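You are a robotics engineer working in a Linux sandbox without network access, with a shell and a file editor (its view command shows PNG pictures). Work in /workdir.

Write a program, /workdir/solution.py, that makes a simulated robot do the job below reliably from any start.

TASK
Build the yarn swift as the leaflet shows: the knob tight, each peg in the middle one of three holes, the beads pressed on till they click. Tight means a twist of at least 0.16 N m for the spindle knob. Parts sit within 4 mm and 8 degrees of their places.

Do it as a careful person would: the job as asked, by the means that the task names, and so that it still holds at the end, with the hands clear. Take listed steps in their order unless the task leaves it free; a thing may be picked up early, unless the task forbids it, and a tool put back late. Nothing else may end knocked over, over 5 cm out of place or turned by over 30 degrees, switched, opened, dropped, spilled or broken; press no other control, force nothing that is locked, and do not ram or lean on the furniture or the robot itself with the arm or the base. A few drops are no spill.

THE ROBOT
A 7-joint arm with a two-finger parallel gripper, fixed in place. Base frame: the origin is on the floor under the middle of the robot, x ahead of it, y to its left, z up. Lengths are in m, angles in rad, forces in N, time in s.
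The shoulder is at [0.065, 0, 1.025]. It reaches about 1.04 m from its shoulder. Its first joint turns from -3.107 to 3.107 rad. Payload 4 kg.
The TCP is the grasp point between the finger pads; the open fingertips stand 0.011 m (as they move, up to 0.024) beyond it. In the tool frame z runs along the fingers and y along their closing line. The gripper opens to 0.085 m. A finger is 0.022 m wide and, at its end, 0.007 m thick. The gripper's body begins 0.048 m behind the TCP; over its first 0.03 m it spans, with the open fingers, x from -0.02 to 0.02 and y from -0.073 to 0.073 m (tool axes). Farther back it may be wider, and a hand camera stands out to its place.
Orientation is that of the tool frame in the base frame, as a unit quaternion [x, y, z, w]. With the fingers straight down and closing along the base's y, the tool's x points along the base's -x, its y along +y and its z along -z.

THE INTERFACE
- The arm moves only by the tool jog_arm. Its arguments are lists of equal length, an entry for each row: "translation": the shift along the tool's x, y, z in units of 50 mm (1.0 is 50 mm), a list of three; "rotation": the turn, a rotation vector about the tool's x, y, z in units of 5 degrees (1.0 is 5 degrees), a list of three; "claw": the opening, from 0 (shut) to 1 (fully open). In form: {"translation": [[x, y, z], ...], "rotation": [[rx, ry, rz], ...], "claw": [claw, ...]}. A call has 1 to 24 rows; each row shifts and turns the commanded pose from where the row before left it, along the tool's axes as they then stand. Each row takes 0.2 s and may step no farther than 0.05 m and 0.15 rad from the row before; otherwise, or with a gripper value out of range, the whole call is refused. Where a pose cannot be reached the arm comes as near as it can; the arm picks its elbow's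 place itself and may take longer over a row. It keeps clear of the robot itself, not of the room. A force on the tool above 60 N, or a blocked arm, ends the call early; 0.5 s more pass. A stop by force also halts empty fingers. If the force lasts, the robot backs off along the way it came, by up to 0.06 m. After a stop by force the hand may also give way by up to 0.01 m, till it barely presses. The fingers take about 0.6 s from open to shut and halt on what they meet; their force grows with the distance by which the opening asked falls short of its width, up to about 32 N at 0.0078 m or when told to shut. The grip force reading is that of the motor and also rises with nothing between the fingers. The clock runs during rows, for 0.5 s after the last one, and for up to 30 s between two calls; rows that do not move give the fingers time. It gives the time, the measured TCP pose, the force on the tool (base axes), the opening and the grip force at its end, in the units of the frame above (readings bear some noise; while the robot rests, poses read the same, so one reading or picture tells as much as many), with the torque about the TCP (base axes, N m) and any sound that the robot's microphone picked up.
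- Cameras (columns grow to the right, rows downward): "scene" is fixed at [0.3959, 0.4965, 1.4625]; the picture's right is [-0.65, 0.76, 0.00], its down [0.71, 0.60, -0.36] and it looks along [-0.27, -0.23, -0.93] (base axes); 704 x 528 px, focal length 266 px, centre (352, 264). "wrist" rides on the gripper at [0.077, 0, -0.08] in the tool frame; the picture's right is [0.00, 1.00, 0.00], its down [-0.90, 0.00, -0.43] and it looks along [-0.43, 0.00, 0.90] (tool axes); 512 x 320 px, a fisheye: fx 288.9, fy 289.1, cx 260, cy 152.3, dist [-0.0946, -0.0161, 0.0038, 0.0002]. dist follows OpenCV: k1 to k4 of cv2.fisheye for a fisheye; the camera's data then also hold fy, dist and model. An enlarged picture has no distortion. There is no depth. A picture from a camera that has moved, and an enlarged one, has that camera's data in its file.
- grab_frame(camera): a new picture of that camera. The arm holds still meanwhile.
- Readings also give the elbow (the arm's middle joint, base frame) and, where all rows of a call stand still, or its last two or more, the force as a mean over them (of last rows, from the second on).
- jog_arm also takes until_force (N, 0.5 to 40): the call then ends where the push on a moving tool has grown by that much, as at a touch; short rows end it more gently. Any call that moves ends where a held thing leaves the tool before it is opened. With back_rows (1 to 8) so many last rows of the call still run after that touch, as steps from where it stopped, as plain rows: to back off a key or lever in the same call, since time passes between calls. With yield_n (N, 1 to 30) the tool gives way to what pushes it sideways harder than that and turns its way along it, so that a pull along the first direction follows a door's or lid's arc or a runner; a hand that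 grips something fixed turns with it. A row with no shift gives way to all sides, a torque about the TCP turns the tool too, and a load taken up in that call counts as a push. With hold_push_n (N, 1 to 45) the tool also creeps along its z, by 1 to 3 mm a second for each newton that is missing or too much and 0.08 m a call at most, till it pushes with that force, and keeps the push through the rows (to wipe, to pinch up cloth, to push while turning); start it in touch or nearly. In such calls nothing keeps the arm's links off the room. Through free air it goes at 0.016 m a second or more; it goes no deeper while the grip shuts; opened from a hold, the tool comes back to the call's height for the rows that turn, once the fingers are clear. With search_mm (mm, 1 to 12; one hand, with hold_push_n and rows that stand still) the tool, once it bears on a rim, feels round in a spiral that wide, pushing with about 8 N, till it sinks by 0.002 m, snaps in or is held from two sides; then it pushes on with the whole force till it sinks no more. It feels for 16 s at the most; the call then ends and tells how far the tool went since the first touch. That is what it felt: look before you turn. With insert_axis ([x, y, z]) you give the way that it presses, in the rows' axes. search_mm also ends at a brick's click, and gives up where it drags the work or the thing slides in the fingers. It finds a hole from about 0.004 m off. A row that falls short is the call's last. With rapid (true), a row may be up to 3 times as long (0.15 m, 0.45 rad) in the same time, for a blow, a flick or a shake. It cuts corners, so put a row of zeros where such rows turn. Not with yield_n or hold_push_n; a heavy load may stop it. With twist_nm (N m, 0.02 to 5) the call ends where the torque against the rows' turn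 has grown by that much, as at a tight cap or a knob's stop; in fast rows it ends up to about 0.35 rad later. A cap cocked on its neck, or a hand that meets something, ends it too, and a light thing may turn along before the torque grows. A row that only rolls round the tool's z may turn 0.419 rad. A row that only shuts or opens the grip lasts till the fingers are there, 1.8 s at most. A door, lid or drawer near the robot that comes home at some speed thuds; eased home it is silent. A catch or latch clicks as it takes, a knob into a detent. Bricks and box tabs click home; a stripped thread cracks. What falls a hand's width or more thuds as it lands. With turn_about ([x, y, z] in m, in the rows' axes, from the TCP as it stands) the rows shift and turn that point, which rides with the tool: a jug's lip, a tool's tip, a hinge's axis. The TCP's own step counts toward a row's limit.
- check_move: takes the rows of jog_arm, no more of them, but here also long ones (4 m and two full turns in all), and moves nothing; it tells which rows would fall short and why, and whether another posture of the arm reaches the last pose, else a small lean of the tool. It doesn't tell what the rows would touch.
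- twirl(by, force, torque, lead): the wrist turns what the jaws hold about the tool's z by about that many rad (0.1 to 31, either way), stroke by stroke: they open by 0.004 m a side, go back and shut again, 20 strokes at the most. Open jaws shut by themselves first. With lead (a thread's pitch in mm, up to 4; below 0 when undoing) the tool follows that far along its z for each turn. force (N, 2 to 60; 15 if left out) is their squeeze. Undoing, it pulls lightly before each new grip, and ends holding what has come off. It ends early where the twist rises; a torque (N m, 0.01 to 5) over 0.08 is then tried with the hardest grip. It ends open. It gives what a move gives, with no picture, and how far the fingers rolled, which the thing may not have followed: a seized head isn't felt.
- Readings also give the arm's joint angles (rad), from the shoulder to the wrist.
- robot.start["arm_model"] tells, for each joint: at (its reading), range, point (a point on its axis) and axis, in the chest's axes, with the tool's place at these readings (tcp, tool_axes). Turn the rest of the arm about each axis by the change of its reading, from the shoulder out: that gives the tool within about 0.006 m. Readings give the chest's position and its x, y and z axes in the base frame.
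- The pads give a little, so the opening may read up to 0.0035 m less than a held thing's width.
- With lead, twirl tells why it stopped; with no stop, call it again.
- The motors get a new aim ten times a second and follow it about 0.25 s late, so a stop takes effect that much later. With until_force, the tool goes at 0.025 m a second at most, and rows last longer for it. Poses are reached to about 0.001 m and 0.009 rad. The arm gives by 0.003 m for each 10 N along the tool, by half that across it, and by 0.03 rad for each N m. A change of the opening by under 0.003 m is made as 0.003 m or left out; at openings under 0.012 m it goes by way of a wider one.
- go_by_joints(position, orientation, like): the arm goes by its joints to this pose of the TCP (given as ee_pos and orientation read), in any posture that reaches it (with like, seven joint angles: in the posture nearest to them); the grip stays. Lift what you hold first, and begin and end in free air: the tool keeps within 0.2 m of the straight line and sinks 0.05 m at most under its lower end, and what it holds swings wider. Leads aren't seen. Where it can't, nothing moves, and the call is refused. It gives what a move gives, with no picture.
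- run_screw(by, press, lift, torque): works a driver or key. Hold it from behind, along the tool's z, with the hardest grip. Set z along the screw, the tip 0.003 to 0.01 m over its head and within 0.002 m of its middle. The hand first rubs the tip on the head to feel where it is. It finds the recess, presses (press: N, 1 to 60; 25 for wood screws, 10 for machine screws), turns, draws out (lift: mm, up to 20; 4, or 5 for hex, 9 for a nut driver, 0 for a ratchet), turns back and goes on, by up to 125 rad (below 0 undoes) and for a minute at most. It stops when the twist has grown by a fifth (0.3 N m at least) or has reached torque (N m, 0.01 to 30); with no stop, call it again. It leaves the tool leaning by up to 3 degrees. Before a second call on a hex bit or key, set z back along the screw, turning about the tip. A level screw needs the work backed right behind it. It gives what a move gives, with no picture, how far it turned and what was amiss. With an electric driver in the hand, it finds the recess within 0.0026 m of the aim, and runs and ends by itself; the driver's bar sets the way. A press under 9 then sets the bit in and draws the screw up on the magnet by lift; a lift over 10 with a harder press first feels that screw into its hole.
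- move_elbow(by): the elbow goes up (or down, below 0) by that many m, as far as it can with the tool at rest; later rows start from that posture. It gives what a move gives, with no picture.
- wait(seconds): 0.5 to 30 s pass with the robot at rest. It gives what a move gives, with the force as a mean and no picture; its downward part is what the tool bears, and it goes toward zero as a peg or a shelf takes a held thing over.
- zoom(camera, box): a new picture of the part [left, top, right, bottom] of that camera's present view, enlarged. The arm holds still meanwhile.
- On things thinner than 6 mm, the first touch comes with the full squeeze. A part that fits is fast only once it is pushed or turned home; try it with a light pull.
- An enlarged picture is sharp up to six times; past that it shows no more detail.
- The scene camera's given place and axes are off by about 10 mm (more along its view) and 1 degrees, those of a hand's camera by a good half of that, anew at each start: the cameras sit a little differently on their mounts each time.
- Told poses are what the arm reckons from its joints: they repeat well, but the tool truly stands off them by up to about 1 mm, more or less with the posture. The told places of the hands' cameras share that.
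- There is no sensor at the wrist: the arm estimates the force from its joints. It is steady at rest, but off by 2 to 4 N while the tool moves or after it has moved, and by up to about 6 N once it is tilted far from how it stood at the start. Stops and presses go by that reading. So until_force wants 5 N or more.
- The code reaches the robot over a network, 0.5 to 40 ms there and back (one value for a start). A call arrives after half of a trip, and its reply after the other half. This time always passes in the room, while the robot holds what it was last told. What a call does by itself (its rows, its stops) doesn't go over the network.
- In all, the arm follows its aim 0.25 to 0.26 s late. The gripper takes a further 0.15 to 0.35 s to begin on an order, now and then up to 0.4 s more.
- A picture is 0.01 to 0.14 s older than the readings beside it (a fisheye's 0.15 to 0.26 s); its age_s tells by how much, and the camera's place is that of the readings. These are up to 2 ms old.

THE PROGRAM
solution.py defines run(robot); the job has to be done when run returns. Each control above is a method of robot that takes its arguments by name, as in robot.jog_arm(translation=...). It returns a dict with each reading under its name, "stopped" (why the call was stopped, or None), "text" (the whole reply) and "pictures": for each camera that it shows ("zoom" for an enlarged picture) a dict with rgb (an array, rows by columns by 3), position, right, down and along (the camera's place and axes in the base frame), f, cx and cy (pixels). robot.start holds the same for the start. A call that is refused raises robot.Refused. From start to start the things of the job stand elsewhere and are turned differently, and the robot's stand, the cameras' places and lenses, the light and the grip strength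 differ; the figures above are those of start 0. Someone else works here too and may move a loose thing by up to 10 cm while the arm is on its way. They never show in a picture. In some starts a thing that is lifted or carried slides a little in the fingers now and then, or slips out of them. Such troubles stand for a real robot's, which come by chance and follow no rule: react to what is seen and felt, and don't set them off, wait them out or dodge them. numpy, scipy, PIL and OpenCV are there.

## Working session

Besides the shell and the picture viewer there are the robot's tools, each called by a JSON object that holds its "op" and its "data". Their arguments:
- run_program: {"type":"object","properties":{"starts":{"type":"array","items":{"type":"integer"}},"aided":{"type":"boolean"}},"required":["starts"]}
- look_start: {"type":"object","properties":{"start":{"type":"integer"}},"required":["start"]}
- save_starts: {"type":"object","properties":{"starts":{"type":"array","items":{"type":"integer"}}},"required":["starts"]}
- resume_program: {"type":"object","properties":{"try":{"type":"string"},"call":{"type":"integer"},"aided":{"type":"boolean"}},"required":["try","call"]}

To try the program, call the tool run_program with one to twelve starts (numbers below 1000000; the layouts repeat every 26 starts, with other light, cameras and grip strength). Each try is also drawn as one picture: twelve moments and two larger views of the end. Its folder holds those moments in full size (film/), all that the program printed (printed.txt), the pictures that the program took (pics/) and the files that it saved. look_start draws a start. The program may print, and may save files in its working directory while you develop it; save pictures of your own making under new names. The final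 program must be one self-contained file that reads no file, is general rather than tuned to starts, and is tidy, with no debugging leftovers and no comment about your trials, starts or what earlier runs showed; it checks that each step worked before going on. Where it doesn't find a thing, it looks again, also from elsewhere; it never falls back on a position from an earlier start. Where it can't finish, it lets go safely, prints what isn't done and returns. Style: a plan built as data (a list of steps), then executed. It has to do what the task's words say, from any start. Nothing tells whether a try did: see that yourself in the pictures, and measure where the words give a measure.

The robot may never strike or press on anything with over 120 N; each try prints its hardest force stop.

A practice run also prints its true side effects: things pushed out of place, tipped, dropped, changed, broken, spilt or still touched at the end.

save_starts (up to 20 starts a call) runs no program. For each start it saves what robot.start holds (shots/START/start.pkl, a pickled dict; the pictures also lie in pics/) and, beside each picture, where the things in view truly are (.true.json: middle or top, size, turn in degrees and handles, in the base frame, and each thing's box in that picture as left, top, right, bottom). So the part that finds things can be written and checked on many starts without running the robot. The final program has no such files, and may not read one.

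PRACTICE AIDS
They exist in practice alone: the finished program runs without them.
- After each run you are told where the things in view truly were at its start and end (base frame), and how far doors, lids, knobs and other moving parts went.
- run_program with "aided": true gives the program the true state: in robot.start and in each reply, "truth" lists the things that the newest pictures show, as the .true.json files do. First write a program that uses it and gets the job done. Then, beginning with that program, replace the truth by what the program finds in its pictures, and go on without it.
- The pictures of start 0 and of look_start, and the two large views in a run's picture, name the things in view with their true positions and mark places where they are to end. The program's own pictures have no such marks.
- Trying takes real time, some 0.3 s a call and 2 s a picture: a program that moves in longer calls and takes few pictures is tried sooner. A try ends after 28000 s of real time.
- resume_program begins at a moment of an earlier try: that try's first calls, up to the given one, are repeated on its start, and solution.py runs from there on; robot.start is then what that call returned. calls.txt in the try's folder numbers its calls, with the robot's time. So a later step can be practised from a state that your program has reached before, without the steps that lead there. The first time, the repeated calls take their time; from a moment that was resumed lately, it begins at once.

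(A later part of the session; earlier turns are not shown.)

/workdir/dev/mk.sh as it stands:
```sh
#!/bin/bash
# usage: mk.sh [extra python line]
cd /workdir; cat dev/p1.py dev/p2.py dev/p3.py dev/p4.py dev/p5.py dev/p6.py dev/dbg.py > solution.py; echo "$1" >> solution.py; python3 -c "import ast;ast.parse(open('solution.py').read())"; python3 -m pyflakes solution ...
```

```bash
cd /workdir; cat dev/p4.py
```

```text
# ---------------------------------------------------------------- the table

TABLE_COLOUR = np.array([0.87, 0.99, 1.14])
TINT = 0.08     # half of what the table is bluer than grey, whatever the camera's colour cast
CELL = 0.002
GRID = np.stack(np.meshgrid(np.arange(-0.95, 1.1, CELL), np.arange(-1.0, 1.0, CELL), [TABLE + 0.006]), -1)[:, :, 0]


def grown(mask, by):
    size = 2 * int(round(by / CELL)) + 1
    return cv2.dilate(mask.astype(np.uint8), cv2.getStructuringElement(cv2.MORPH_ELLIPSE, (size, size))) > 0


def shrunk(mask, by):
    return ~grown(~mask, by)


def patches(mask, least):
    """The connected parts of a mask that cover at least this area."""
    count, labels, stats, _ = cv2.connectedComponentsWithStats(mask.astype(np.uint8), connectivity=4)
    return [labels == k for k in range(1, count) if stats[k, cv2.CC_STAT_AREA] * CELL ** 2 >= least]


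def hull(mask, least):
    """The convex hull of those parts of a mask that cover at least this area."""
    filled = np.zeros(mask.shape, np.uint8)
    if parts := patches(mask, least):
        cv2.fillConvexPoly(filled, cv2.convexHull(cv2.findNonZero(np.any(parts, 0).astype(np.uint8))), 1)
    return filled > 0


def middle_bearing(points, otherwise):
    """The bearing of the middle of those points that are within easy reach."""
    points = points[np.abs(radius(points) - 0.6) < 0.25]
    return bearing(points.mean(0)) if len(points) else otherwise


@dataclass(frozen=True)
class Blob:
    pose: Pose          # its middle, with x along its length
    length: float
    breadth: float
    colour: np.ndarray


class Map:
    """A picture laid out on the plane of the table."""

    def __init__(self, view, reach=0.42):
        self.view = view
        column, row = np.round((view.camera.p - GRID[0, 0])[:2] / CELL).astype(int)
        cells = int(reach / CELL)
        self.window = np.s_[max(row - cells, 0):row + cells, max(column - cells, 0):column + cells]
        self.points = GRID[self.window]
        pixels = view.pixels(self.points)
        rgb = cv2.blur(sample(view.rgb, pixels).astype(np.float32), (2, 2)) + 4
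        self.seen = (sample(view.unhidden(), pixels) > 0) & (view.camera.into(self.points)[..., 2] > 0)
        blueness = np.log(rgb[..., 2] / rgb[..., :2].max(-1))
        bluest = np.percentile(np.where(self.seen, blueness, -1), 100 - 5 * self.seen.mean())
        bluish = self.seen & (blueness > max(bluest - TINT, 0.02))
        self.bare, self.colours = bluish, rgb
        if bluish.any():
            self.bare = self.seen & (blueness > np.median(blueness[bluish]) - TINT)
            self.colours = rgb / np.median(rgb[bluish], 0) * TABLE_COLOUR

    def beneath(self, point):
        """Whether the camera looks down steeply enough on this point."""
        return norm(flat(point - self.view.camera.p)) < 0.9 * (self.view.camera.p[2] - TABLE)

    def cover(self, solids):
        """The cells that these solids hide."""
        eye = self.view.camera.p
        mask = np.zeros(self.seen.shape, np.uint8)
        for solid in solids:
            rays = solid.surface() - eye
            cast = eye + rays * (self.points[0, 0, 2] - eye[2]) / np.minimum(rays[:, 2:], -0.02)
            cells = np.round((cast - self.points[0, 0])[:, :2] / CELL).astype(np.int32)
            cv2.fillConvexPoly(mask, cv2.convexHull(cells), 1)
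        return mask > 0

    def blobs(self, solids, white=()):
        """What lies beneath the camera, besides these solids: on the table or, if it is of wood, on the white ones."""
        bare = self.bare | grown(self.cover(white), 0.004) & (self.colours[..., 0] < 1.4 * self.colours[..., 2])
        unknown = self.seen & shrunk(hull(self.bare, 0.005), 0.004) & ~grown(self.cover(solids), 0.004)
        for patch in patches(grown(shrunk(unknown & ~bare, CELL), CELL), 1.2e-4):
            rim = grown(patch, 0.006) & ~grown(patch, CELL) & unknown
            if patch.sum() * CELL ** 2 < 0.035 and rim.any() and bare[rim].mean() > 0.6:
                middle, sides, angle = cv2.minAreaRect(self.points[patch][:, :2].astype(np.float32))
                yaw = angle * DEG + (sides[1] > sides[0]) * np.pi / 2
                if self.beneath(at_height(middle, TABLE)):
                    yield Blob(upright(at_height(middle, TABLE), yaw), max(sides) + CELL, min(sides) + CELL,
                               np.median(self.colours[patch], 0))

    def paper_edge(self):
        """Points where a large bright sheet borders on the bare table."""
        bright = self.seen & ~self.bare & (self.colours[..., 1] > 1.15)
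        sheets = [grown(patch, 0.004) & self.bare for patch in patches(grown(bright, CELL), 0.022)]
        return self.points[np.any([np.zeros_like(bright), *sheets], 0)]


def leaflet_solids(edge):
    """The leaning leaflet, from points on its border, most of which lie along its foot."""
    if len(edge) < 100:
        return []

    def best_line(yaw):
        depth = edge @ heading(yaw)
        counts, bounds = np.histogram(depth, np.arange(depth.min(), depth.max() + 0.016, 0.008))
        return counts.max(), yaw, bounds[counts.argmax()] + 0.004

    _, yaw, depth = max(best_line(yaw) for yaw in bearing(edge.mean(0)) + np.arange(-50, 50, 0.5) * DEG)
    foot = upright(at_height(depth * heading(yaw), TABLE), yaw)
    along = foot.into(edge)
    ends = np.percentile(along[np.abs(along[:, 0]) < 0.006, 1], [1, 99])
    board = Pose(np.array([0, ends.mean(), 0]), turn([0, -60 * DEG, 0])) @ Pose(np.array([0.15, 0, -0.06]))
    return [Solid(foot @ board, np.array([0.16, max(np.ptp(ends) / 2, 0.44 - np.ptp(ends) / 2) + 0.01, 0.06]))]


def guesses(kind, blob):
    """The poses in which a part of this kind could make this blob, or a blob of which this is a part."""
    length, breadth, height = np.array(kind.size) * MM
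    along = blob.pose.R[:, 0]
    if not kind.colour(blob.colour):
        return []
    if kind is PEG:
        spots = [blob.pose.p + end * along * (blob.length - height) / 2 for end in (-1, 1)]
        slender = 0.045 < blob.length < 0.125 and blob.breadth < 0.024
        return [lying(kind, spot, way) for spot in spots for way in (along, -along) if slender]
    if kind in ARMS:
        return [blob.pose] * bool(0.15 < blob.length < 1.1 * length and 0.8 < blob.breadth / breadth < 1.9)
    if not (0.75 < blob.length / length < 1.2 + 0.8 * height / length and blob.breadth > 0.4 * breadth):
        return []
    turns = np.linspace(0, kind.period, int(kind.period / (11 * DEG)), endpoint=False) if kind.period else [0]
    return [upright(blob.pose.p, blob.pose.yaw + by) for by in turns]


def lying(kind, spot, way, tilt=90):
    """The pose of a round part over this spot that has toppled toward way by tilt (degrees)."""
    axes = turn(tilt * DEG * np.cross(UP, way)) @ np.column_stack([way, np.cross(UP, way), UP])
    return Pose(spot + (kind.width * UP - kind.size[2] * axes[:, 2]) / 2 * MM, axes)


def other_rests(thing, eye):
    """The poses in which a thing that shows about here may also rest.

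    A bead stays on any of its faces; a fallen peg lies on the table or on the rack, or leans from one to the other.
    """
    kind, ray = thing.kind, eye - thing.middle
    if kind is BEAD:
        ways = heading(np.arange(20) * np.pi / 10)
        return [Pose(thing.spot)] + [lying(kind, thing.spot, way, tilt) for way in ways for tilt in (90, 101, 126, 157)]
    if kind is PEG and thing.pose.toppled:
        way, lowest = np.cross(thing.pose.R[:, 1], UP), thing.middle - kind.width / 2 * MM * UP
        return [lying(kind, lowest + ray * (TABLE + rise * MM - lowest[2]) / ray[2], way, tilt)
                for rise, tilt in ((0, 90), (21, 90), (10, 76), (10, 104), (17, 68), (17, 112))]
    return []


def borne(thing, solids):
    """Whether a fallen thing lies on the table or on one of these solids, without reaching into any."""
    gap = distance_to(solids, thing.surface()).min()
    return gap > -0.004 and (gap < 0.004 or thing.middle[2] < TABLE + 0.01)


def sight(view, kind, pose, reach, others=()):
    """Fits a part that rests in about this pose; a fit at another height, or on few points, counts for less.

    An arm is also tried farther along its length, since its edges and most of its holes fit there as well.
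    """
    def fit(start):
        turns = kind.period > 0 or start.toppled
        match = view.match(kind, start, reach, others, give=(5, 5, 3, 0, 0, 8 * turns))
        ray, drop = Thing(kind, match.pose).top - view.camera.p, start.p[2] - match.pose.p[2]
        thing = Thing(kind, match.pose + ray * drop / ray[2])
        doubt = 20 * max(0, abs(drop) - 0.005) + 0.02 * max(0, 40 - match.count)
        doubt += 0.3 * (kind is PEG and start.toppled and not borne(thing, others))
        return Match(thing.pose, match.quality - doubt, match.count)

    def best(matches):
        return max(matches, key=lambda match: match.quality - 0.08 * match.pose.toppled)

    match = best(fit(pose + by * pose.R[:, 0]) for by in (np.arange(-6, 7) * 0.02 if kind in ARMS else [0]))
    rests = other_rests(Thing(kind, pose), view.camera.p) if match.quality < 0.8 else []
    return best([match, *map(fit, rests)])


class Scene:
    """What is known to stand on the table."""

    def __init__(self, eye):
        self.eye = eye
        self.things = []
        self.held = None
        self.leaflet = []
        self.paper_edge = np.zeros((0, 3))
        self.table = np.zeros(GRID.shape[:2], bool)

    def of(self, kind):
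        return [thing for thing in self.things if thing.kind is kind]

    def loose(self, *kinds):
        return [t for t in self.things if t.kind in (kinds or KINDS) and not t.fitted and t is not self.held]

    def missing(self):
        return [kind for kind in KINDS if len(self.of(kind)) < kind.count]

    def forget(self, thing):
        self.things = [other for other in self.things if other is not thing]

    def solids(self, *but):
        return self.leaflet + [s for thing in self.things if thing not in (self.held, *but) for s in thing.solids()]

    def spots(self):
        """Points all over the table, well away from its edges."""
        return flat(GRID[::8, ::8][shrunk(hull(self.table, 0.1), 0.06)[::8, ::8]]) + TABLE * UP

    def notice(self, charting=False):
        """Looks round: forgets the loose things that are gone from their places and finds the new ones."""
        chart = Map(self.eye.wide())
        if charting:
            self.table[chart.window] |= chart.bare
            self.paper_edge = np.vstack([self.paper_edge, chart.paper_edge()])
            self.leaflet = leaflet_solids(self.paper_edge)
        for thing in [thing for thing in self.loose() if chart.beneath(thing.spot)]:
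            place = shrunk(chart.cover(thing.solids()), 0.004)
            open_to_view = place & chart.seen & ~grown(chart.cover(self.solids(thing)), 0.004)
            if open_to_view.sum() > max(12, 0.3 * place.sum()) and chart.bare[open_to_view].mean() > 0.45:
                self.forget(thing)
        for blob in chart.blobs(self.solids()):
            self.identify(blob, [kind for kind in KINDS if kind is not PEG])
        for rack in self.of(RACK):
            if PEG in self.missing() and chart.beneath(rack.pose.p):
                self.count_pegs(rack)
            for blob in chart.blobs(self.solids(rack), rack.solids()) if PEG in self.missing() else []:
                self.identify(blob, [PEG])

    def identify(self, blob, kinds):
        open_kinds = [kind for kind in kinds if sum(thing.fitted for thing in self.of(kind)) < kind.count]
        trials = [(kind, pose) for kind in open_kinds for pose in guesses(kind, blob)]
        if trials:
            ends = blob.pose.out([(way * (blob.length - blob.breadth) / 2, 0, 0.01) for way in (-1, 1)])
            view = self.eye.look(ends, blob.breadth / 2 + 0.025)
            self.add(*max(((kind, sight(view, kind, pose, 0.016, self.solids())) for kind, pose in trials),
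                          key=lambda trial: trial[1].quality))

    def count_pegs(self, rack):
        view = self.eye.look([rack.pose.p, rack.pose.p + 0.106 * UP], 0.05)
        for hole in rack.pose.out(RACK_HOLES):
            if all(norm(flat(peg.pose.p - hole)) > 0.02 for peg in self.of(PEG)):
                self.add(PEG, sight(view, PEG, Pose(hole), 0.004, self.solids()))

    def add(self, kind, match):
        if match.quality >= 0.55:
            thing = Thing(kind, match.pose)
            for earlier in self.loose(kind):
                if kind.count == 1 or norm(earlier.spot - thing.spot) < kind.size[1] * MM:
                    self.forget(earlier)
            self.things.append(thing)
```

```bash
cd /workdir; cat dev/dbg.py; cat dev/st.sh
```

```text
# ---- dev only
import pickle as _pk, os as _os
np.set_printoptions(precision=2, suppress=True, linewidth=170)
_LOG = {'n': 0, 'verbose': False}
_m = View.match
def _match(self, kind, pose, reach, others=(), give=(5,5,0,0,0,0), yaws=(0,), axes=np.eye(3)):
    r = _m(self, kind, pose, reach, others, give, yaws, axes)
    if not hasattr(self, 'no'):
        _LOG['n'] += 1; self.no = _LOG['n']; self.calls = []; self.over = self.rgb.copy()
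    pl = lambda q: (q.p, q.R)
    self.calls.append(dict(kind=kind.name, pose=pl(pose), reach=reach, others=[(pl(s.pose), s.half, s.round) for s in others], give=give, yaws=yaws, axes=axes, out=pl(r.pose), q=r.quality))
    if _LOG.get('save', True):
        P, _ = self.outline(kind, r.pose, others)
        for u in (self.pixels(r.pose.out(P)) if len(P) else []):
            cv2.circle(self.over, tuple(np.round(u).astype(int).tolist()), 1, (255, 0, 255) if r.quality > .5 else (255, 255, 0), -1)
        im = self.over.copy(); cv2.putText(im, str(self.no), (4, 20), 0, .7, (0, 255, 0), 2)
        cv2.imwrite('v%03d.jpg' % self.no, im[..., ::-1])
        _pk.dump(dict(picture={k: v for k, v in self.picture.items() if k != 'rgb'}, png=cv2.imencode('.png', self.rgb)[1], camera=pl(self.camera), fingers=self.fingers, calls=self.calls), open('v%03d.pkl' % self.no, 'wb'))
    if not _LOG.get('quiet'):
        print('   v%d %s q%.2f n%d at' % (self.no, kind.name, r.quality, r.count), (r.pose.p - TABLE*UP) / MM, 'd', (r.pose.p - pose.p) / MM, 'rot', Rotation.from_matrix(r.pose.R @ pose.R.T).as_rotvec() / DEG)
    return r
View.match = _match
_n = Hand.note
def _note(self, reply):
    ok = _n(self, reply)
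    extra = {k: v for k, v in reply.items() if k not in ('truth','pictures','text','stopped','time_s','ee_pos','orientation','ft_force','moment','width','grip_force','joint angles','elbow','chest position','chest axes','arm_model','mean force','stops so far') and not k.startswith(('joints allow','stopped in','taken','hardest press'))}
    if _LOG['verbose'] or not ok or extra:
        print('   t%.1f' % reply['time_s'], (self.pose.p - TABLE*UP) / MM, 'F', self.force, 'w%.1f' % (self.width / MM), 'el', (np.array(reply['elbow'])*1000).astype(int), 'q', np.round(reply['joint angles'], 1), (reply['stopped'] or '')[:70], extra or '')
    return ok
Hand.note = _note
def tru(robot, name, r=None):
    return [t for t in (r or robot.start)['truth'] if t['name'] == name]
def report(robot, *names):
    T = robot.grab_frame(camera='scene')['truth']
    for t in T:
        if t['name'] in names: print('   TRUE', t['name'], t['centre'], t['foot_top_z'], 'yaw', t['yaw'], 'tilt', t['tilt'])
_TRUTH = []
_n2 = Hand.note
def _note2(self, reply):
    for t in reply.get('truth', []) or []:
        _TRUTH[:] = [u for u in _TRUTH if not (u['name'] == t['name'] and norm(np.subtract(u['centre'], t['centre'])) < .005)] + [t]
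    return _n2(self, reply)
Hand.note = _note2
_co = Builder.attempt
def _carry(self, step):
    print('== %s  t=%.0f' % (step.title, self.hand.reply['time_s']))
    _save(self)
    r = _co(self, step)
    if step.action is Builder.calibrate:
        print('   mount', self.eye.mount.p / MM, turn_between(np.eye(3), self.eye.mount.R) / MM)
    if step.action in (Builder.find_parts, Builder.make_room):
        for t in self.scene.things: print('   THING', t.kind.name, t.pose.p / MM, '%.1f' % (t.pose.yaw / DEG))
        _pk.dump([(t.kind.name, t.pose.p, t.pose.R) for t in self.scene.things], open('things_%s.pkl' % step.action.__name__, 'wb'))
    if step.title == _LOG.get('until'): raise Lost('dev stop')
    return r
Builder.attempt = _carry
_run = run
def run(robot):
    import sys, traceback, io
    class Tee:
        def __init__(s): s.f = open('log.txt', 'w')
        def write(s, x): s.f.write(x); s.f.flush()
        def flush(s): pass
    out, sys.stdout = sys.stdout, Tee()
    try: _run(robot)
    except Exception: traceback.print_exc(file=sys.stdout)
    sys.stdout = out
    L = open('log.txt').read().splitlines()
    print('\n'.join([l[:150] for l in L if not l.startswith(('  ', '==', 'Not done'))][-8:]))
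_lg = Builder.let_go
def _let_go(self, pose, clear_of):
    k = self.scene.held.kind
    T = [t for t in self.hand.reply.get('truth', []) or _LAST if t['name'] == k.name]
    if T and k in (PEG, DISC, BEAD):
        t = min(T, key=lambda t: norm(np.subtract(t['centre'], self.part.p)))
        print('   DROP', k.name, 'true z', t['centre'][2], 'tilt', t['tilt'], 'est %.1f' % ((self.part.p[2] - pose.p[2]) / MM), [u['tilt'] for u in (self.hand.reply.get('truth', []) or _LAST) if 'arm' in u['name']])
    return _lg(self, pose, clear_of)
Builder.let_go = _let_go
_LAST = []
_tk = Eye.wide
def _wide(self):
    self.hand.rest()
    r = self.hand.robot.grab_frame(camera="wrist")
    _LAST[:] = r.get('truth', []) or []
    return self.taken(r["pictures"]["wrist"])
Eye.wide = _wide

def _save(b):
    pl = lambda q: q and (q.p, q.R)
    T = b.scene.things; ix = lambda t: next((i for i, u in enumerate(T) if u is t), None)
    _pk.dump(dict(mount=pl(b.eye.mount), axes=pl(b.eye.axes), lens={k: v for k, v in b.eye.lens.items() if k != 'rgb'},
                  things=[(t.kind.name, pl(t.pose), t.fitted) for t in T], held=ix(b.scene.held), hold=pl(b.hold),
                  leaflet=[(pl(s.pose), s.half) for s in b.scene.leaflet], table=np.packbits(b.scene.table), bearing=b.table_bearing,
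                  planned=pl(b.planned), cross=pl(b.cross), done={s.title: ix(t) for s, t in b.done.items()},
                  opening=b.hand.opening, holding=b.hand.holding, aim=pl(b.hand.aim)), open('state_%04d.pkl' % round(b.hand.reply['time_s']), 'wb'))
_bi = Builder.__init__
def _init(b, robot):
    if 'state' not in _LOG: return _bi(b, robot)
    d = _pk.load(open(_LOG['state'], 'rb')); P = lambda q: q and Pose(*q)
    robot.start['pictures'] = robot.grab_frame(camera='wrist')['pictures']
    _bi(b, robot)
    b.eye.mount, b.eye.axes = P(d['mount']), P(d['axes'])
    K = {k.name: k for k in KINDS}
    T = b.scene.things = [Thing(K[n], P(p), f) for n, p, f in d['things']]
    b.scene.held = None if d['held'] is None else T[d['held']]
    b.scene.leaflet = [Solid(P(p), h) for p, h in d['leaflet']]
    b.scene.table = np.unpackbits(d['table'])[:b.scene.table.size].reshape(b.scene.table.shape) > 0
    b.table_bearing, b.planned, b.cross, b.hold = d['bearing'], P(d['planned']), P(d['cross']), P(d['hold'])
    b.done = {s: (None if d['done'][s.title] is None else T[d['done'][s.title]]) for s in PLAN if s.title in d['done']}
    b.hand.opening, b.hand.holding, b.hand.aim = d['opening'], d['holding'], P(d['aim'])
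    if 'hook' in _LOG: _LOG['hook'](b)
Builder.__init__ = _init

_fe = Builder.fetch
def _fetch(b, step):
    _fe(b, step)
    if not _LOG.get('drops'): return
    if 'rng' not in _LOG:
        rng = _LOG['rng'] = np.random.default_rng(int(abs(b.eye.mount.p[0]) * 1e7) + _LOG['drops'])
        F = [s for s in PLAN if s.action is Builder.fit]
        pools = [[s for s in F if s.kind is PEG], [s for s in F if s.kind is BEAD], [s for s in F if s.kind not in (PEG, BEAD)]]
        _LOG['todrop'] = [p[rng.integers(len(p))] for p in pools]
        if _LOG.get('pegs'): _LOG['todrop'] = [pools[0][k] for k in rng.permutation(4)[:3]]
    if step in _LOG['todrop']:
        _LOG['todrop'].remove(step); rng = _LOG['rng']; h = b.hand
        small = step.kind not in (PEG, BEAD)
        rise = rng.uniform(.0, .03 if step.kind in ARMS else .1)
        h.shift((rise + .06 * (step.kind is PEG)) * UP, .01)
        ang = rng.uniform(0, 2 * np.pi); tilt = (rng.uniform(0, 6) if small else rng.uniform(10, 35)) * DEG * (step.kind not in ARMS)
        sh = rng.uniform(0, .05 if step.kind is PEG else .01) * heading(rng.uniform(0, 2 * np.pi))
        if _LOG.get('pegs'): sh = sh * .5; tilt = rng.uniform(0, 15) * DEG
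        h.line(within_reach(Pose(h.aim.p + sh, turn(tilt * heading(ang)) @ h.aim.R)), .01)
        print('DEV drop', step.title, 'from', (b.part.p - TABLE * UP) / MM, 'tilt %.0f' % (tilt / DEG))
        h.set_opening(h.width + .02); h.rest(2); h.set_opening(0)
        T = b.robot.grab_frame(camera='scene').get('truth', [])
        for t in T:
            if t['name'] == step.kind.name and (t['tilt'] > 5 or step.kind.count == 1): print('DEV   landed', t['centre'], 'tilt', t['tilt'], 'yaw', t['yaw'])
        raise Trouble('dev slip')
Builder.fetch = _fetch
#!/bin/bash
# usage: st.sh RUN  -> short story of each start
cd /workdir; for d in runs/$1_start*; do echo "#### $d: $(grep '^==' $d/log.txt | tail -1)"; grep -v '^  \|^==\|^Not done' $d/log.txt | cut -c1-130 | uniq -c | head -${2:-12}; grep -c "out of reach\|blocked\|leant" $d/log.txt | sed 's/^/   reach-or-block lines: /'; done
```

```bash
cd /workdir; dev/mk.sh "_LOG['verbose']=True; _LOG['drops']=3; _LOG['pegs']=True; _LOG['until']='check the pegs'"; tail -3 solution.py; ls runs/053_start58 | grep state | tail -3; tail -5 runs/053_start58/calls.txt | cut -c1-200
```

```text
        raise Trouble('dev slip')
Builder.fetch = _fetch
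_LOG['verbose']=True; _LOG['drops']=3; _LOG['pegs']=True; _LOG['until']='check the pegs'
state_0431.pkl
state_0475.pkl
state_0703.pkl
398 700.5 s jog_arm
399 701.5 s wait
400 701.6 s grab_frame
401 702.7 s wait
402 702.7 s zoom
```

{"op": "run_program", "data": {"starts": [58,62,63,78,79,80], "aided": true}}

```text
start 58: the program ran to its end; ended at 1070 s after 673 calls; force stops 0; side effects: none; picture: runs/054_start58/film.png
truly, at the start (base frame, m): swift base middle [0.522, 0.51, 0.794], turned -135.0 degrees; ball bearing middle [0.734, 0.31, 0.745], turned 92.0 degrees; thrust washer middle [0.781, 0.155, 0.744], turned -133.0 degrees; brass collar middle [0.448, 0.383, 0.746], turned -68.0 degrees; pale arm middle [0.337, 0.395, 0.751], turned -47.0 degrees; dark arm middle [0.22, 0.389, 0.751], turned 136.0 degrees; yarn peg middle [0.55, 0.125, 0.795], turned 126.0 degrees; yarn rest disc middle [0.137, 0.57, 0.745], turned -86.0 degrees; yarn peg middle [0.591, 0.155, 0.795], turned 126.0 degrees; yarn rest disc middle [0.059, 0.755, 0.745], turned -108.0 degrees; yarn peg middle [0.58, 0.085, 0.795], turned 126.0 degrees; yarn rest disc middle [0.335, 0.608, 0.745], turned -57.0 degrees; yarn peg middle [0.62, 0.114, 0.795], turned 126.0 degrees; yarn rest disc middle [0.101, 0.674, 0.745], turned 174.0 degrees; spindle knob middle [0.528, 0.349, 0.749], turned 57.0 degrees; peg bead middle [0.368, 0.463, 0.75], turned -174.0 degrees
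truly, at the end (base frame, m): swift base middle [0.522, 0.511, 0.794], turned -136.0 degrees; thrust washer middle [0.522, 0.511, 0.797], turned -105.0 degrees; brass collar middle [0.523, 0.511, 0.83], turned -55.0 degrees; pale arm middle [0.522, 0.511, 0.813], turned 178.0 degrees; dark arm middle [0.522, 0.51, 0.813], turned 88.0 degrees; yarn peg middle [0.517, 0.37, 0.857], turned 168.0 degrees; yarn rest disc middle [0.137, 0.57, 0.745], turned -86.0 degrees; yarn peg middle [0.382, 0.514, 0.857], turned 101.0 degrees; yarn rest disc middle [0.059, 0.755, 0.745], turned -108.0 degrees; yarn peg middle [0.663, 0.506, 0.857], turned 95.0 degrees; yarn rest disc middle [0.335, 0.608, 0.745], turned -57.0 degrees; yarn peg middle [0.528, 0.65, 0.857], turned -179.0 degrees; yarn rest disc middle [0.101, 0.674, 0.745], turned 174.0 degrees; spindle knob middle [0.522, 0.511, 0.846], turned 63.0 degrees; peg bead middle [0.368, 0.463, 0.75], turned -174.0 degrees; peg bead middle [0.266, 0.66, 0.75], turned -20.0 degrees
DEV   landed [0.623, 0.14, 0.769] tilt 90 yaw 105.0
DEV   landed [0.555, 0.193, 0.759] tilt 109 yaw -76.0
peg 2 in its middle hole: dev slip
DEV drop peg 3 in its middle hole from [577.04 105.16 151.08] tilt 10
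DEV   landed [0.594, 0.141, 0.769] tilt 90 yaw 115.0
DEV   landed [0.555, 0.193, 0.759] tilt 109 yaw -75.0
peg 3 in its middle hole: dev slip
check the pegs: dev stop

start 62: the program ran to its end; ended at 1111 s after 684 calls; force stops 0; side effects: none; picture: runs/054_start62/film.png
truly, at the start (base frame, m): swift base middle [0.344, 0.568, 0.794], turned -40.0 degrees; ball bearing middle [0.463, 0.102, 0.745], turned 147.0 degrees; thrust washer middle [0.488, 0.319, 0.744], turned 173.0 degrees; brass collar middle [0.531, 0.443, 0.746], turned -122.0 degrees; pale arm middle [0.251, 0.424, 0.751], turned -39.0 degrees; dark arm middle [0.139, 0.406, 0.751], turned -47.0 degrees; yarn peg middle [0.492, 0.177, 0.795], turned 149.0 degrees; yarn rest disc middle [0.105, 0.678, 0.745], turned -54.0 degrees; yarn peg middle [0.518, 0.22, 0.795], turned 149.0 degrees; yarn rest disc middle [0.005, 0.645, 0.745], turned -40.0 degrees; yarn peg middle [0.535, 0.151, 0.795], turned 149.0 degrees; yarn rest disc middle [0.212, 0.614, 0.745], turned 41.0 degrees; yarn peg middle [0.561, 0.194, 0.795], turned 149.0 degrees; yarn rest disc middle [-0.104, 0.657, 0.745], turned 150.0 degrees; spindle knob middle [0.414, 0.366, 0.749], turned 26.0 degrees; peg bead middle [0.397, 0.441, 0.75], turned 141.0 degrees
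truly, at the end (base frame, m): swift base middle [0.322, 0.557, 0.794], turned -42.0 degrees; brass collar middle [0.322, 0.557, 0.83], turned -88.0 degrees; pale arm middle [0.322, 0.557, 0.813], turned -176.0 degrees; dark arm middle [0.321, 0.556, 0.813], turned -86.0 degrees; yarn peg middle [0.461, 0.568, 0.857], turned -132.0 degrees; yarn rest disc middle [0.105, 0.678, 0.745], turned -54.0 degrees; yarn peg middle [0.311, 0.696, 0.857], turned -101.0 degrees; yarn rest disc middle [0.005, 0.645, 0.745], turned -40.0 degrees; yarn peg middle [0.182, 0.546, 0.857], turned 67.0 degrees; yarn rest disc middle [0.187, 0.648, 0.745], turned 41.0 degrees; yarn peg middle [0.333, 0.416, 0.857], turned -28.0 degrees; yarn rest disc middle [-0.104, 0.657, 0.745], turned 150.0 degrees; spindle knob middle [0.322, 0.557, 0.846], turned 84.0 degrees; peg bead middle [0.397, 0.441, 0.75], turned 141.0 degrees; peg bead middle [0.083, 0.606, 0.75], turned 165.0 degrees; peg bead middle [0.097, 0.754, 0.75], turned -158.0 degrees
DEV drop peg 3 in its middle hole from [571.27 188.03 168.29] tilt 9
DEV   landed [0.484, 0.109, 0.757] tilt 105 yaw 141.0
DEV   landed [0.635, 0.059, 0.747] tilt 90 yaw 152.0
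peg 3 in its middle hole: dev slip
DEV drop peg 4 in its middle hole from [653.69 118.99 125.01] tilt 3
DEV   landed [0.627, 0.074, 0.747] tilt 90 yaw 152.0
peg 4 in its middle hole: dev slip
check the pegs: dev stop

start 63: the program ran to its end; ended at 1155 s after 695 calls; force stops 0; side effects: none; picture: runs/054_start63/film.png
truly, at the start (base frame, m): swift base middle [0.428, 0.535, 0.794], turned -132.0 degrees; ball bearing middle [0.534, 0.465, 0.745], turned -77.0 degrees; thrust washer middle [0.652, 0.206, 0.744], turned 12.0 degrees; brass collar middle [0.598, 0.292, 0.746], turned -80.0 degrees; pale arm middle [0.273, 0.406, 0.751], turned -46.0 degrees; dark arm middle [0.242, 0.322, 0.751], turned -49.0 degrees; yarn peg middle [0.507, 0.103, 0.795], turned 129.0 degrees; yarn rest disc middle [0.131, 0.633, 0.745], turned -168.0 degrees; yarn peg middle [0.546, 0.134, 0.795], turned 129.0 degrees; yarn rest disc middle [-0.015, 0.612, 0.745], turned 138.0 degrees; yarn peg middle [0.538, 0.064, 0.795], turned 129.0 degrees; yarn rest disc middle [-0.002, 0.753, 0.745], turned -150.0 degrees; yarn peg middle [0.577, 0.095, 0.795], turned 129.0 degrees; yarn rest disc middle [0.174, 0.812, 0.745], turned 92.0 degrees; spindle knob middle [0.456, 0.317, 0.749], turned -30.0 degrees; peg bead middle [0.312, 0.619, 0.75], turned -46.0 degrees
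truly, at the end (base frame, m): swift base middle [0.429, 0.535, 0.794], turned -132.0 degrees; brass collar middle [0.429, 0.536, 0.83], turned -43.0 degrees; pale arm middle [0.429, 0.536, 0.813], turned -170.0 degrees; dark arm middle [0.429, 0.536, 0.813], turned -80.0 degrees; yarn peg middle [0.291, 0.511, 0.857], turned 116.0 degrees; yarn rest disc middle [0.131, 0.633, 0.745], turned -168.0 degrees; yarn peg middle [0.403, 0.673, 0.857], turned -143.0 degrees; yarn rest disc middle [-0.015, 0.612, 0.745], turned 138.0 degrees; yarn peg middle [0.567, 0.561, 0.857], turned 109.0 degrees; yarn rest disc middle [-0.002, 0.753, 0.745], turned -150.0 degrees; yarn peg middle [0.454, 0.398, 0.857], turned -12.0 degrees; yarn rest disc middle [0.174, 0.812, 0.745], turned 92.0 degrees; spindle knob middle [0.429, 0.535, 0.846], turned 3.0 degrees; peg bead middle [0.312, 0.619, 0.75], turned -46.0 degrees; peg bead middle [0.245, 0.689, 0.75], turned 169.0 degrees; peg bead middle [0.201, 0.708, 0.75], turned 21.0 degrees
DEV drop peg 3 in its middle hole from [583.89  82.99 118.13] tilt 4
DEV   landed [0.46, 0.145, 0.757] tilt 105 yaw -95.0
DEV   landed [0.738, 0.146, 0.747] tilt 90 yaw -177.0
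peg 3 in its middle hole: dev slip
DEV drop peg 4 in its middle hole from [557.4  208.25 169.3 ] tilt 10
DEV   landed [0.571, 0.25, 0.747] tilt 90 yaw -13.0
peg 4 in its middle hole: dev slip
check the pegs: dev stop

start 78: the program ran to its end; ended at 1056 s after 662 calls; force stops 0; side effects: none; picture: runs/054_start78/film.png
truly, at the start (base frame, m): swift base middle [0.361, 0.499, 0.794], turned 44.0 degrees; ball bearing middle [0.427, 0.255, 0.745], turned 151.0 degrees; thrust washer middle [0.475, 0.172, 0.744], turned 26.0 degrees; brass collar middle [0.431, 0.381, 0.746], turned -102.0 degrees; pale arm middle [0.242, 0.42, 0.751], turned -42.0 degrees; dark arm middle [0.168, 0.381, 0.751], turned -42.0 degrees; yarn peg middle [0.571, 0.198, 0.795], turned 159.0 degrees; yarn rest disc middle [0.28, 0.619, 0.745], turned 57.0 degrees; yarn peg middle [0.589, 0.245, 0.795], turned 159.0 degrees; yarn rest disc middle [0.183, 0.705, 0.745], turned -26.0 degrees; yarn peg middle [0.618, 0.18, 0.795], turned 159.0 degrees; yarn rest disc middle [0.233, 0.546, 0.745], turned 42.0 degrees; yarn peg middle [0.636, 0.227, 0.795], turned 159.0 degrees; yarn rest disc middle [0.074, 0.616, 0.745], turned -55.0 degrees; spindle knob middle [0.485, 0.331, 0.749], turned -41.0 degrees; peg bead middle [0.154, 0.608, 0.75], turned 49.0 degrees
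truly, at the end (base frame, m): swift base middle [0.362, 0.499, 0.794], turned 44.0 degrees; brass collar middle [0.362, 0.499, 0.83], turned 172.0 degrees; pale arm middle [0.362, 0.5, 0.813], turned -176.0 degrees; dark arm middle [0.362, 0.5, 0.813], turned -86.0 degrees; yarn peg middle [0.222, 0.49, 0.857], turned -38.0 degrees; yarn rest disc middle [0.28, 0.619, 0.745], turned 57.0 degrees; yarn peg middle [0.353, 0.64, 0.857], turned -122.0 degrees; yarn rest disc middle [0.183, 0.705, 0.745], turned -26.0 degrees; yarn peg middle [0.502, 0.509, 0.857], turned -151.0 degrees; yarn rest disc middle [-0.006, 0.664, 0.745], turned 75.0 degrees; yarn peg middle [0.371, 0.36, 0.857], turned 17.0 degrees; yarn rest disc middle [0.074, 0.616, 0.745], turned -55.0 degrees; spindle knob middle [0.362, 0.499, 0.846], turned -24.0 degrees; peg bead middle [0.154, 0.608, 0.75], turned 49.0 degrees; peg bead middle [0.205, 0.776, 0.75], turned -163.0 degrees; peg bead middle [0.114, 0.68, 0.75], turned -112.0 degrees
DEV drop peg 3 in its middle hole from [659.48 201.64 139.15] tilt 15
DEV   landed [0.588, 0.205, 0.769] tilt 90 yaw -106.0
DEV   landed [0.616, 0.25, 0.769] tilt 90 yaw -140.0
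peg 3 in its middle hole: dev slip
DEV drop peg 4 in its middle hole from [645.7  199.85 205.51] tilt 8
DEV   landed [0.614, 0.231, 0.769] tilt 90 yaw -140.0
peg 4 in its middle hole: dev slip
check the pegs: dev stop

start 79: the program ran to its end; ended at 1114 s after 758 calls; force stops 0; side effects: sw peg1 on the floor; picture: runs/054_start79/film.png
truly, at the start (base frame, m): swift base middle [0.504, 0.515, 0.794], turned -47.0 degrees; ball bearing middle [0.67, 0.431, 0.745], turned -62.0 degrees; thrust washer middle [0.796, 0.108, 0.744], turned -116.0 degrees; brass collar middle [0.71, 0.258, 0.746], turned -153.0 degrees; pale arm middle [0.411, 0.383, 0.751], turned -50.0 degrees; dark arm middle [0.308, 0.359, 0.751], turned -41.0 degrees; yarn peg middle [0.547, 0.106, 0.795], turned 157.0 degrees; yarn rest disc middle [0.055, 0.641, 0.745], turned -79.0 degrees; yarn peg middle [0.566, 0.152, 0.795], turned 157.0 degrees; yarn rest disc middle [0.372, 0.676, 0.745], turned -34.0 degrees; yarn peg middle [0.593, 0.087, 0.795], turned 157.0 degrees; yarn rest disc middle [0.265, 0.845, 0.745], turned -80.0 degrees; yarn peg middle [0.612, 0.133, 0.795], turned 157.0 degrees; yarn rest disc middle [0.43, 0.627, 0.745], turned -44.0 degrees; spindle knob middle [0.619, 0.352, 0.749], turned 80.0 degrees; peg bead middle [0.356, 0.564, 0.75], turned -90.0 degrees
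truly, at the end (base frame, m): swift base middle [0.502, 0.493, 0.794], turned -44.0 degrees; thrust washer middle [0.502, 0.493, 0.797], turned -78.0 degrees; brass collar middle [0.501, 0.492, 0.83], turned -115.0 degrees; pale arm middle [0.502, 0.493, 0.813], turned -173.0 degrees; dark arm middle [0.502, 0.493, 0.813], turned -82.0 degrees; yarn rest disc middle [0.055, 0.641, 0.745], turned -79.0 degrees; yarn peg middle [0.642, 0.511, 0.857], turned 143.0 degrees; yarn rest disc middle [0.372, 0.676, 0.745], turned -34.0 degrees; yarn peg middle [0.364, 0.475, 0.857], turned -159.0 degrees; yarn rest disc middle [0.265, 0.845, 0.745], turned -80.0 degrees; yarn peg middle [0.483, 0.632, 0.857], turned -134.0 degrees; yarn rest disc middle [0.43, 0.627, 0.745], turned -44.0 degrees; spindle knob middle [0.502, 0.493, 0.846], turned 108.0 degrees; peg bead middle [0.356, 0.564, 0.75], turned -90.0 degrees; peg bead middle [0.239, 0.572, 0.75], turned -4.0 degrees; peg bead middle [0.306, 0.594, 0.75], turned -146.0 degrees
DEV drop peg 2 in its middle hole from [591.11  78.39 169.65] tilt 7
DEV   landed [0.377, 0.019, 0.007] tilt 90 yaw 132.0
DEV   landed [0.713, -0.038, 0.747] tilt 90 yaw 118.0
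peg 2 in its middle hole: dev slip
DEV drop peg 3 in its middle hole from [625.88   8.54 103.81] tilt 9
DEV   landed [0.661, -0.033, 0.747] tilt 90 yaw 44.0
peg 3 in its middle hole: dev slip
peg 4 in its middle hole: the yarn peg is nowhere to be seen

start 80: the program ran to its end; ended at 1090 s after 707 calls; force stops 0; side effects: none; picture: runs/054_start80/film.png
truly, at the start (base frame, m): swift base middle [0.56, 0.428, 0.794], turned -52.0 degrees; ball bearing middle [0.79, 0.265, 0.745], turned -112.0 degrees; thrust washer middle [0.549, 0.128, 0.744], turned 176.0 degrees; brass collar middle [0.742, 0.03, 0.746], turned 85.0 degrees; pale arm middle [0.409, 0.397, 0.751], turned -47.0 degrees; dark arm middle [0.329, 0.379, 0.751], turned -50.0 degrees; yarn peg middle [0.663, 0.15, 0.795], turned 133.0 degrees; yarn rest disc middle [0.293, 0.777, 0.745], turned -23.0 degrees; yarn peg middle [0.699, 0.184, 0.795], turned 133.0 degrees; yarn rest disc middle [0.168, 0.729, 0.745], turned 98.0 degrees; yarn peg middle [0.697, 0.113, 0.795], turned 133.0 degrees; yarn rest disc middle [0.249, 0.586, 0.745], turned -120.0 degrees; yarn peg middle [0.734, 0.148, 0.795], turned 133.0 degrees; yarn rest disc middle [0.42, 0.635, 0.745], turned -18.0 degrees; spindle knob middle [0.611, 0.216, 0.749], turned 113.0 degrees; peg bead middle [0.462, 0.544, 0.75], turned 32.0 degrees
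truly, at the end (base frame, m): swift base middle [0.56, 0.428, 0.794], turned -52.0 degrees; thrust washer middle [0.56, 0.428, 0.797], turned -147.0 degrees; brass collar middle [0.56, 0.428, 0.83], turned 111.0 degrees; pale arm middle [0.56, 0.428, 0.813], turned 173.0 degrees; dark arm middle [0.56, 0.428, 0.813], turned -96.0 degrees; yarn peg middle [0.421, 0.446, 0.857], turned 91.0 degrees; yarn rest disc middle [0.293, 0.777, 0.745], turned -23.0 degrees; yarn peg middle [0.791, 0.337, 0.747], turned 52.0 degrees; yarn rest disc middle [0.168, 0.729, 0.745], turned 98.0 degrees; yarn peg middle [0.699, 0.411, 0.857], turned 141.0 degrees; yarn rest disc middle [0.249, 0.586, 0.745], turned -120.0 degrees; yarn peg middle [0.574, 0.568, 0.857], turned -127.0 degrees; yarn rest disc middle [0.42, 0.635, 0.745], turned -18.0 degrees; spindle knob middle [0.56, 0.428, 0.846], turned 135.0 degrees; peg bead middle [0.462, 0.544, 0.75], turned 32.0 degrees; peg bead middle [0.374, 0.574, 0.75], turned 23.0 degrees
peg 4 in its middle hole: the fingers couldn't get at the yarn peg
peg 4 in its middle hole: the fingers couldn't get at the yarn peg
peg 4 in its middle hole: the fingers couldn't get at the yarn peg
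peg 4 in its middle hole: the fingers couldn't get at the yarn peg
peg 4 in its middle hole: the fingers couldn't get at the yarn peg
peg 4 in its middle hole: the fingers couldn't get at the yarn peg
peg 4 in its middle hole: the fingers couldn't get at the yarn peg
peg 4 in its middle hole: the fingers couldn't get at the yarn peg
```

```bash
cd /workdir; dev/st.sh 054 14; grep -n "^==\|^peg\|^DEV" runs/054_start80/log.txt | tail -50
```

```text
#### runs/054_start58: == check the pegs  t=1044
      1 ball bearing on the spindle: the ball bearing doesn't go on
      1 DEV drop peg 1 in its middle hole from [538.25 139.31 116.76] tilt 12
      1 DEV   landed [0.623, 0.14, 0.769] tilt 90 yaw 105.0
      1 peg 1 in its middle hole: dev slip
      1 DEV drop peg 2 in its middle hole from [599.68 148.82 140.84] tilt 2
      1 DEV   landed [0.623, 0.14, 0.769] tilt 90 yaw 105.0
      1 DEV   landed [0.555, 0.193, 0.759] tilt 109 yaw -76.0
      1 peg 2 in its middle hole: dev slip
      1 DEV drop peg 3 in its middle hole from [577.04 105.16 151.08] tilt 10
      1 DEV   landed [0.594, 0.141, 0.769] tilt 90 yaw 115.0
      1 DEV   landed [0.555, 0.193, 0.759] tilt 109 yaw -75.0
      1 peg 3 in its middle hole: dev slip
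      1 check the pegs: dev stop
   reach-or-block lines: 0
#### runs/054_start62: == check the pegs  t=1087
      1 DEV drop peg 2 in its middle hole from [522.6  175.95 160.45] tilt 9
      1 DEV   landed [0.484, 0.109, 0.757] tilt 105 yaw 141.0
      1 peg 2 in its middle hole: dev slip
      1 DEV drop peg 3 in its middle hole from [571.27 188.03 168.29] tilt 9
      1 DEV   landed [0.484, 0.109, 0.757] tilt 105 yaw 141.0
      1 DEV   landed [0.635, 0.059, 0.747] tilt 90 yaw 152.0
      1 peg 3 in its middle hole: dev slip
      1 DEV drop peg 4 in its middle hole from [653.69 118.99 125.01] tilt 3
      1 DEV   landed [0.627, 0.074, 0.747] tilt 90 yaw 152.0
      1 peg 4 in its middle hole: dev slip
      1 check the pegs: dev stop
   reach-or-block lines: 0
#### runs/054_start63: == check the pegs  t=1130
      1 ball bearing on the spindle: the ball bearing doesn't go on
      1 DEV drop peg 1 in its middle hole from [509.59  92.76 185.64] tilt 5
      1 DEV   landed [0.46, 0.145, 0.757] tilt 105 yaw -95.0
      1 peg 1 in its middle hole: dev slip
      1 DEV drop peg 3 in its middle hole from [583.89  82.99 118.13] tilt 4
      1 DEV   landed [0.46, 0.145, 0.757] tilt 105 yaw -95.0
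      1 DEV   landed [0.738, 0.146, 0.747] tilt 90 yaw -177.0
      1 peg 3 in its middle hole: dev slip
      1 DEV drop peg 4 in its middle hole from [557.4  208.25 169.3 ] tilt 10
      1 DEV   landed [0.571, 0.25, 0.747] tilt 90 yaw -13.0
      1 peg 4 in its middle hole: dev slip
      1 check the pegs: dev stop
   reach-or-block lines: 0
#### runs/054_start78: == check the pegs  t=1018
      1 DEV drop peg 1 in its middle hole from [550.89 221.41 139.29] tilt 13
      1 DEV   landed [0.588, 0.205, 0.769] tilt 90 yaw -106.0
      1 peg 1 in its middle hole: dev slip
      1 DEV drop peg 3 in its middle hole from [659.48 201.64 139.15] tilt 15
      1 DEV   landed [0.588, 0.205, 0.769] tilt 90 yaw -106.0
      1 DEV   landed [0.616, 0.25, 0.769] tilt 90 yaw -140.0
      1 peg 3 in its middle hole: dev slip
      1 DEV drop peg 4 in its middle hole from [645.7  199.85 205.51] tilt 8
      1 DEV   landed [0.614, 0.231, 0.769] tilt 90 yaw -140.0
      1 peg 4 in its middle hole: dev slip
      1 check the pegs: dev stop
   reach-or-block lines: 0
#### runs/054_start79: == peg 4 in its middle hole  t=1020
      1 dark arm across it, notch down: the part slipped out of the fingers
      1 DEV drop peg 1 in its middle hole from [548.39 115.19 133.32] tilt 1
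      1 peg 1 in its middle hole: dev slip
      1 DEV drop peg 2 in its middle hole from [591.11  78.39 169.65] tilt 7
      1 DEV   landed [0.377, 0.019, 0.007] tilt 90 yaw 132.0
      1 DEV   landed [0.713, -0.038, 0.747] tilt 90 yaw 118.0
      1 peg 2 in its middle hole: dev slip
      1 DEV drop peg 3 in its middle hole from [625.88   8.54 103.81] tilt 9
      1 DEV   landed [0.661, -0.033, 0.747] tilt 90 yaw 44.0
      1 peg 3 in its middle hole: dev slip
      1 peg 4 in its middle hole: the yarn peg is nowhere to be seen
   reach-or-block lines: 0
#### runs/054_start80: == peg 4 in its middle hole  t=1077
      3 ball bearing on the spindle: the ball bearing doesn't go on
      1 DEV drop peg 1 in its middle hole from [666.02 141.29 174.39] tilt 7
      1 DEV   landed [0.627, 0.231, 0.747] tilt 90 yaw 15.0
      1 peg 1 in its middle hole: dev slip
      1 DEV drop peg 2 in its middle hole from [668.54 206.16 130.88] tilt 10
      1 DEV   landed [0.627, 0.231, 0.747] tilt 90 yaw 15.0
      1 DEV   landed [0.791, 0.337, 0.747] tilt 90 yaw 52.0
      1 peg 2 in its middle hole: dev slip
      1 peg 3 in its middle hole: the yarn peg doesn't sit well in the fingers
      1 peg 3 in its middle hole: the yarn peg isn't where it was
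     12 peg 4 in its middle hole: the fingers couldn't get at the yarn peg
   reach-or-block lines: 0
283:== make room round the base  t=177
304:== ball bearing on the spindle  t=177
329:== ball bearing on the spindle  t=216
343:== ball bearing on the spindle  t=232
356:== ball bearing on the spindle  t=248
373:== thrust washer on the bearing  t=271
404:== pale arm, notch up  t=314
448:== dark arm across it, notch down  t=363
498:== brass collar on the arms  t=413
528:== knob, screwed tight  t=450
562:== peg 1 in its middle hole  t=674
577:DEV drop peg 1 in its middle hole from [666.02 141.29 174.39] tilt 7
581:DEV   landed [0.627, 0.231, 0.747] tilt 90 yaw 15.0
582:peg 1 in its middle hole: dev slip
583:== peg 1 in its middle hole  t=701
651:== peg 2 in its middle hole  t=747
666:DEV drop peg 2 in its middle hole from [668.54 206.16 130.88] tilt 10
670:DEV   landed [0.627, 0.231, 0.747] tilt 90 yaw 15.0
671:DEV   landed [0.791, 0.337, 0.747] tilt 90 yaw 52.0
672:peg 2 in its middle hole: dev slip
673:== peg 2 in its middle hole  t=774
747:== peg 3 in its middle hole  t=828
824:peg 3 in its middle hole: the yarn peg doesn't sit well in the fingers
825:== peg 3 in its middle hole  t=923
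905:peg 3 in its middle hole: the yarn peg isn't where it was
906:== peg 3 in its middle hole  t=950
953:== peg 4 in its middle hole  t=1002
994:peg 4 in its middle hole: the fingers couldn't get at the yarn peg
995:== peg 4 in its middle hole  t=1015
1032:peg 4 in its middle hole: the fingers couldn't get at the yarn peg
1033:== peg 4 in its middle hole  t=1021
1070:peg 4 in its middle hole: the fingers couldn't get at the yarn peg
1071:== peg 4 in its middle hole  t=1028
1108:peg 4 in its middle hole: the fingers couldn't get at the yarn peg
1109:== peg 4 in its middle hole  t=1034
1146:peg 4 in its middle hole: the fingers couldn't get at the yarn peg
1147:== peg 4 in its middle hole  t=1040
1184:peg 4 in its middle hole: the fingers couldn't get at the yarn peg
1185:== peg 4 in its middle hole  t=1047
1222:peg 4 in its middle hole: the fingers couldn't get at the yarn peg
1223:== peg 4 in its middle hole  t=1053
1260:peg 4 in its middle hole: the fingers couldn't get at the yarn peg
1261:== peg 4 in its middle hole  t=1059
1298:peg 4 in its middle hole: the fingers couldn't get at the yarn peg
1299:== peg 4 in its middle hole  t=1065
1336:peg 4 in its middle hole: the fingers couldn't get at the yarn peg
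1337:== peg 4 in its middle hole  t=1071
1374:peg 4 in its middle hole: the fingers couldn't get at the yarn peg
1375:== peg 4 in its middle hole  t=1077
1412:peg 4 in its middle hole: the fingers couldn't get at the yarn peg
```

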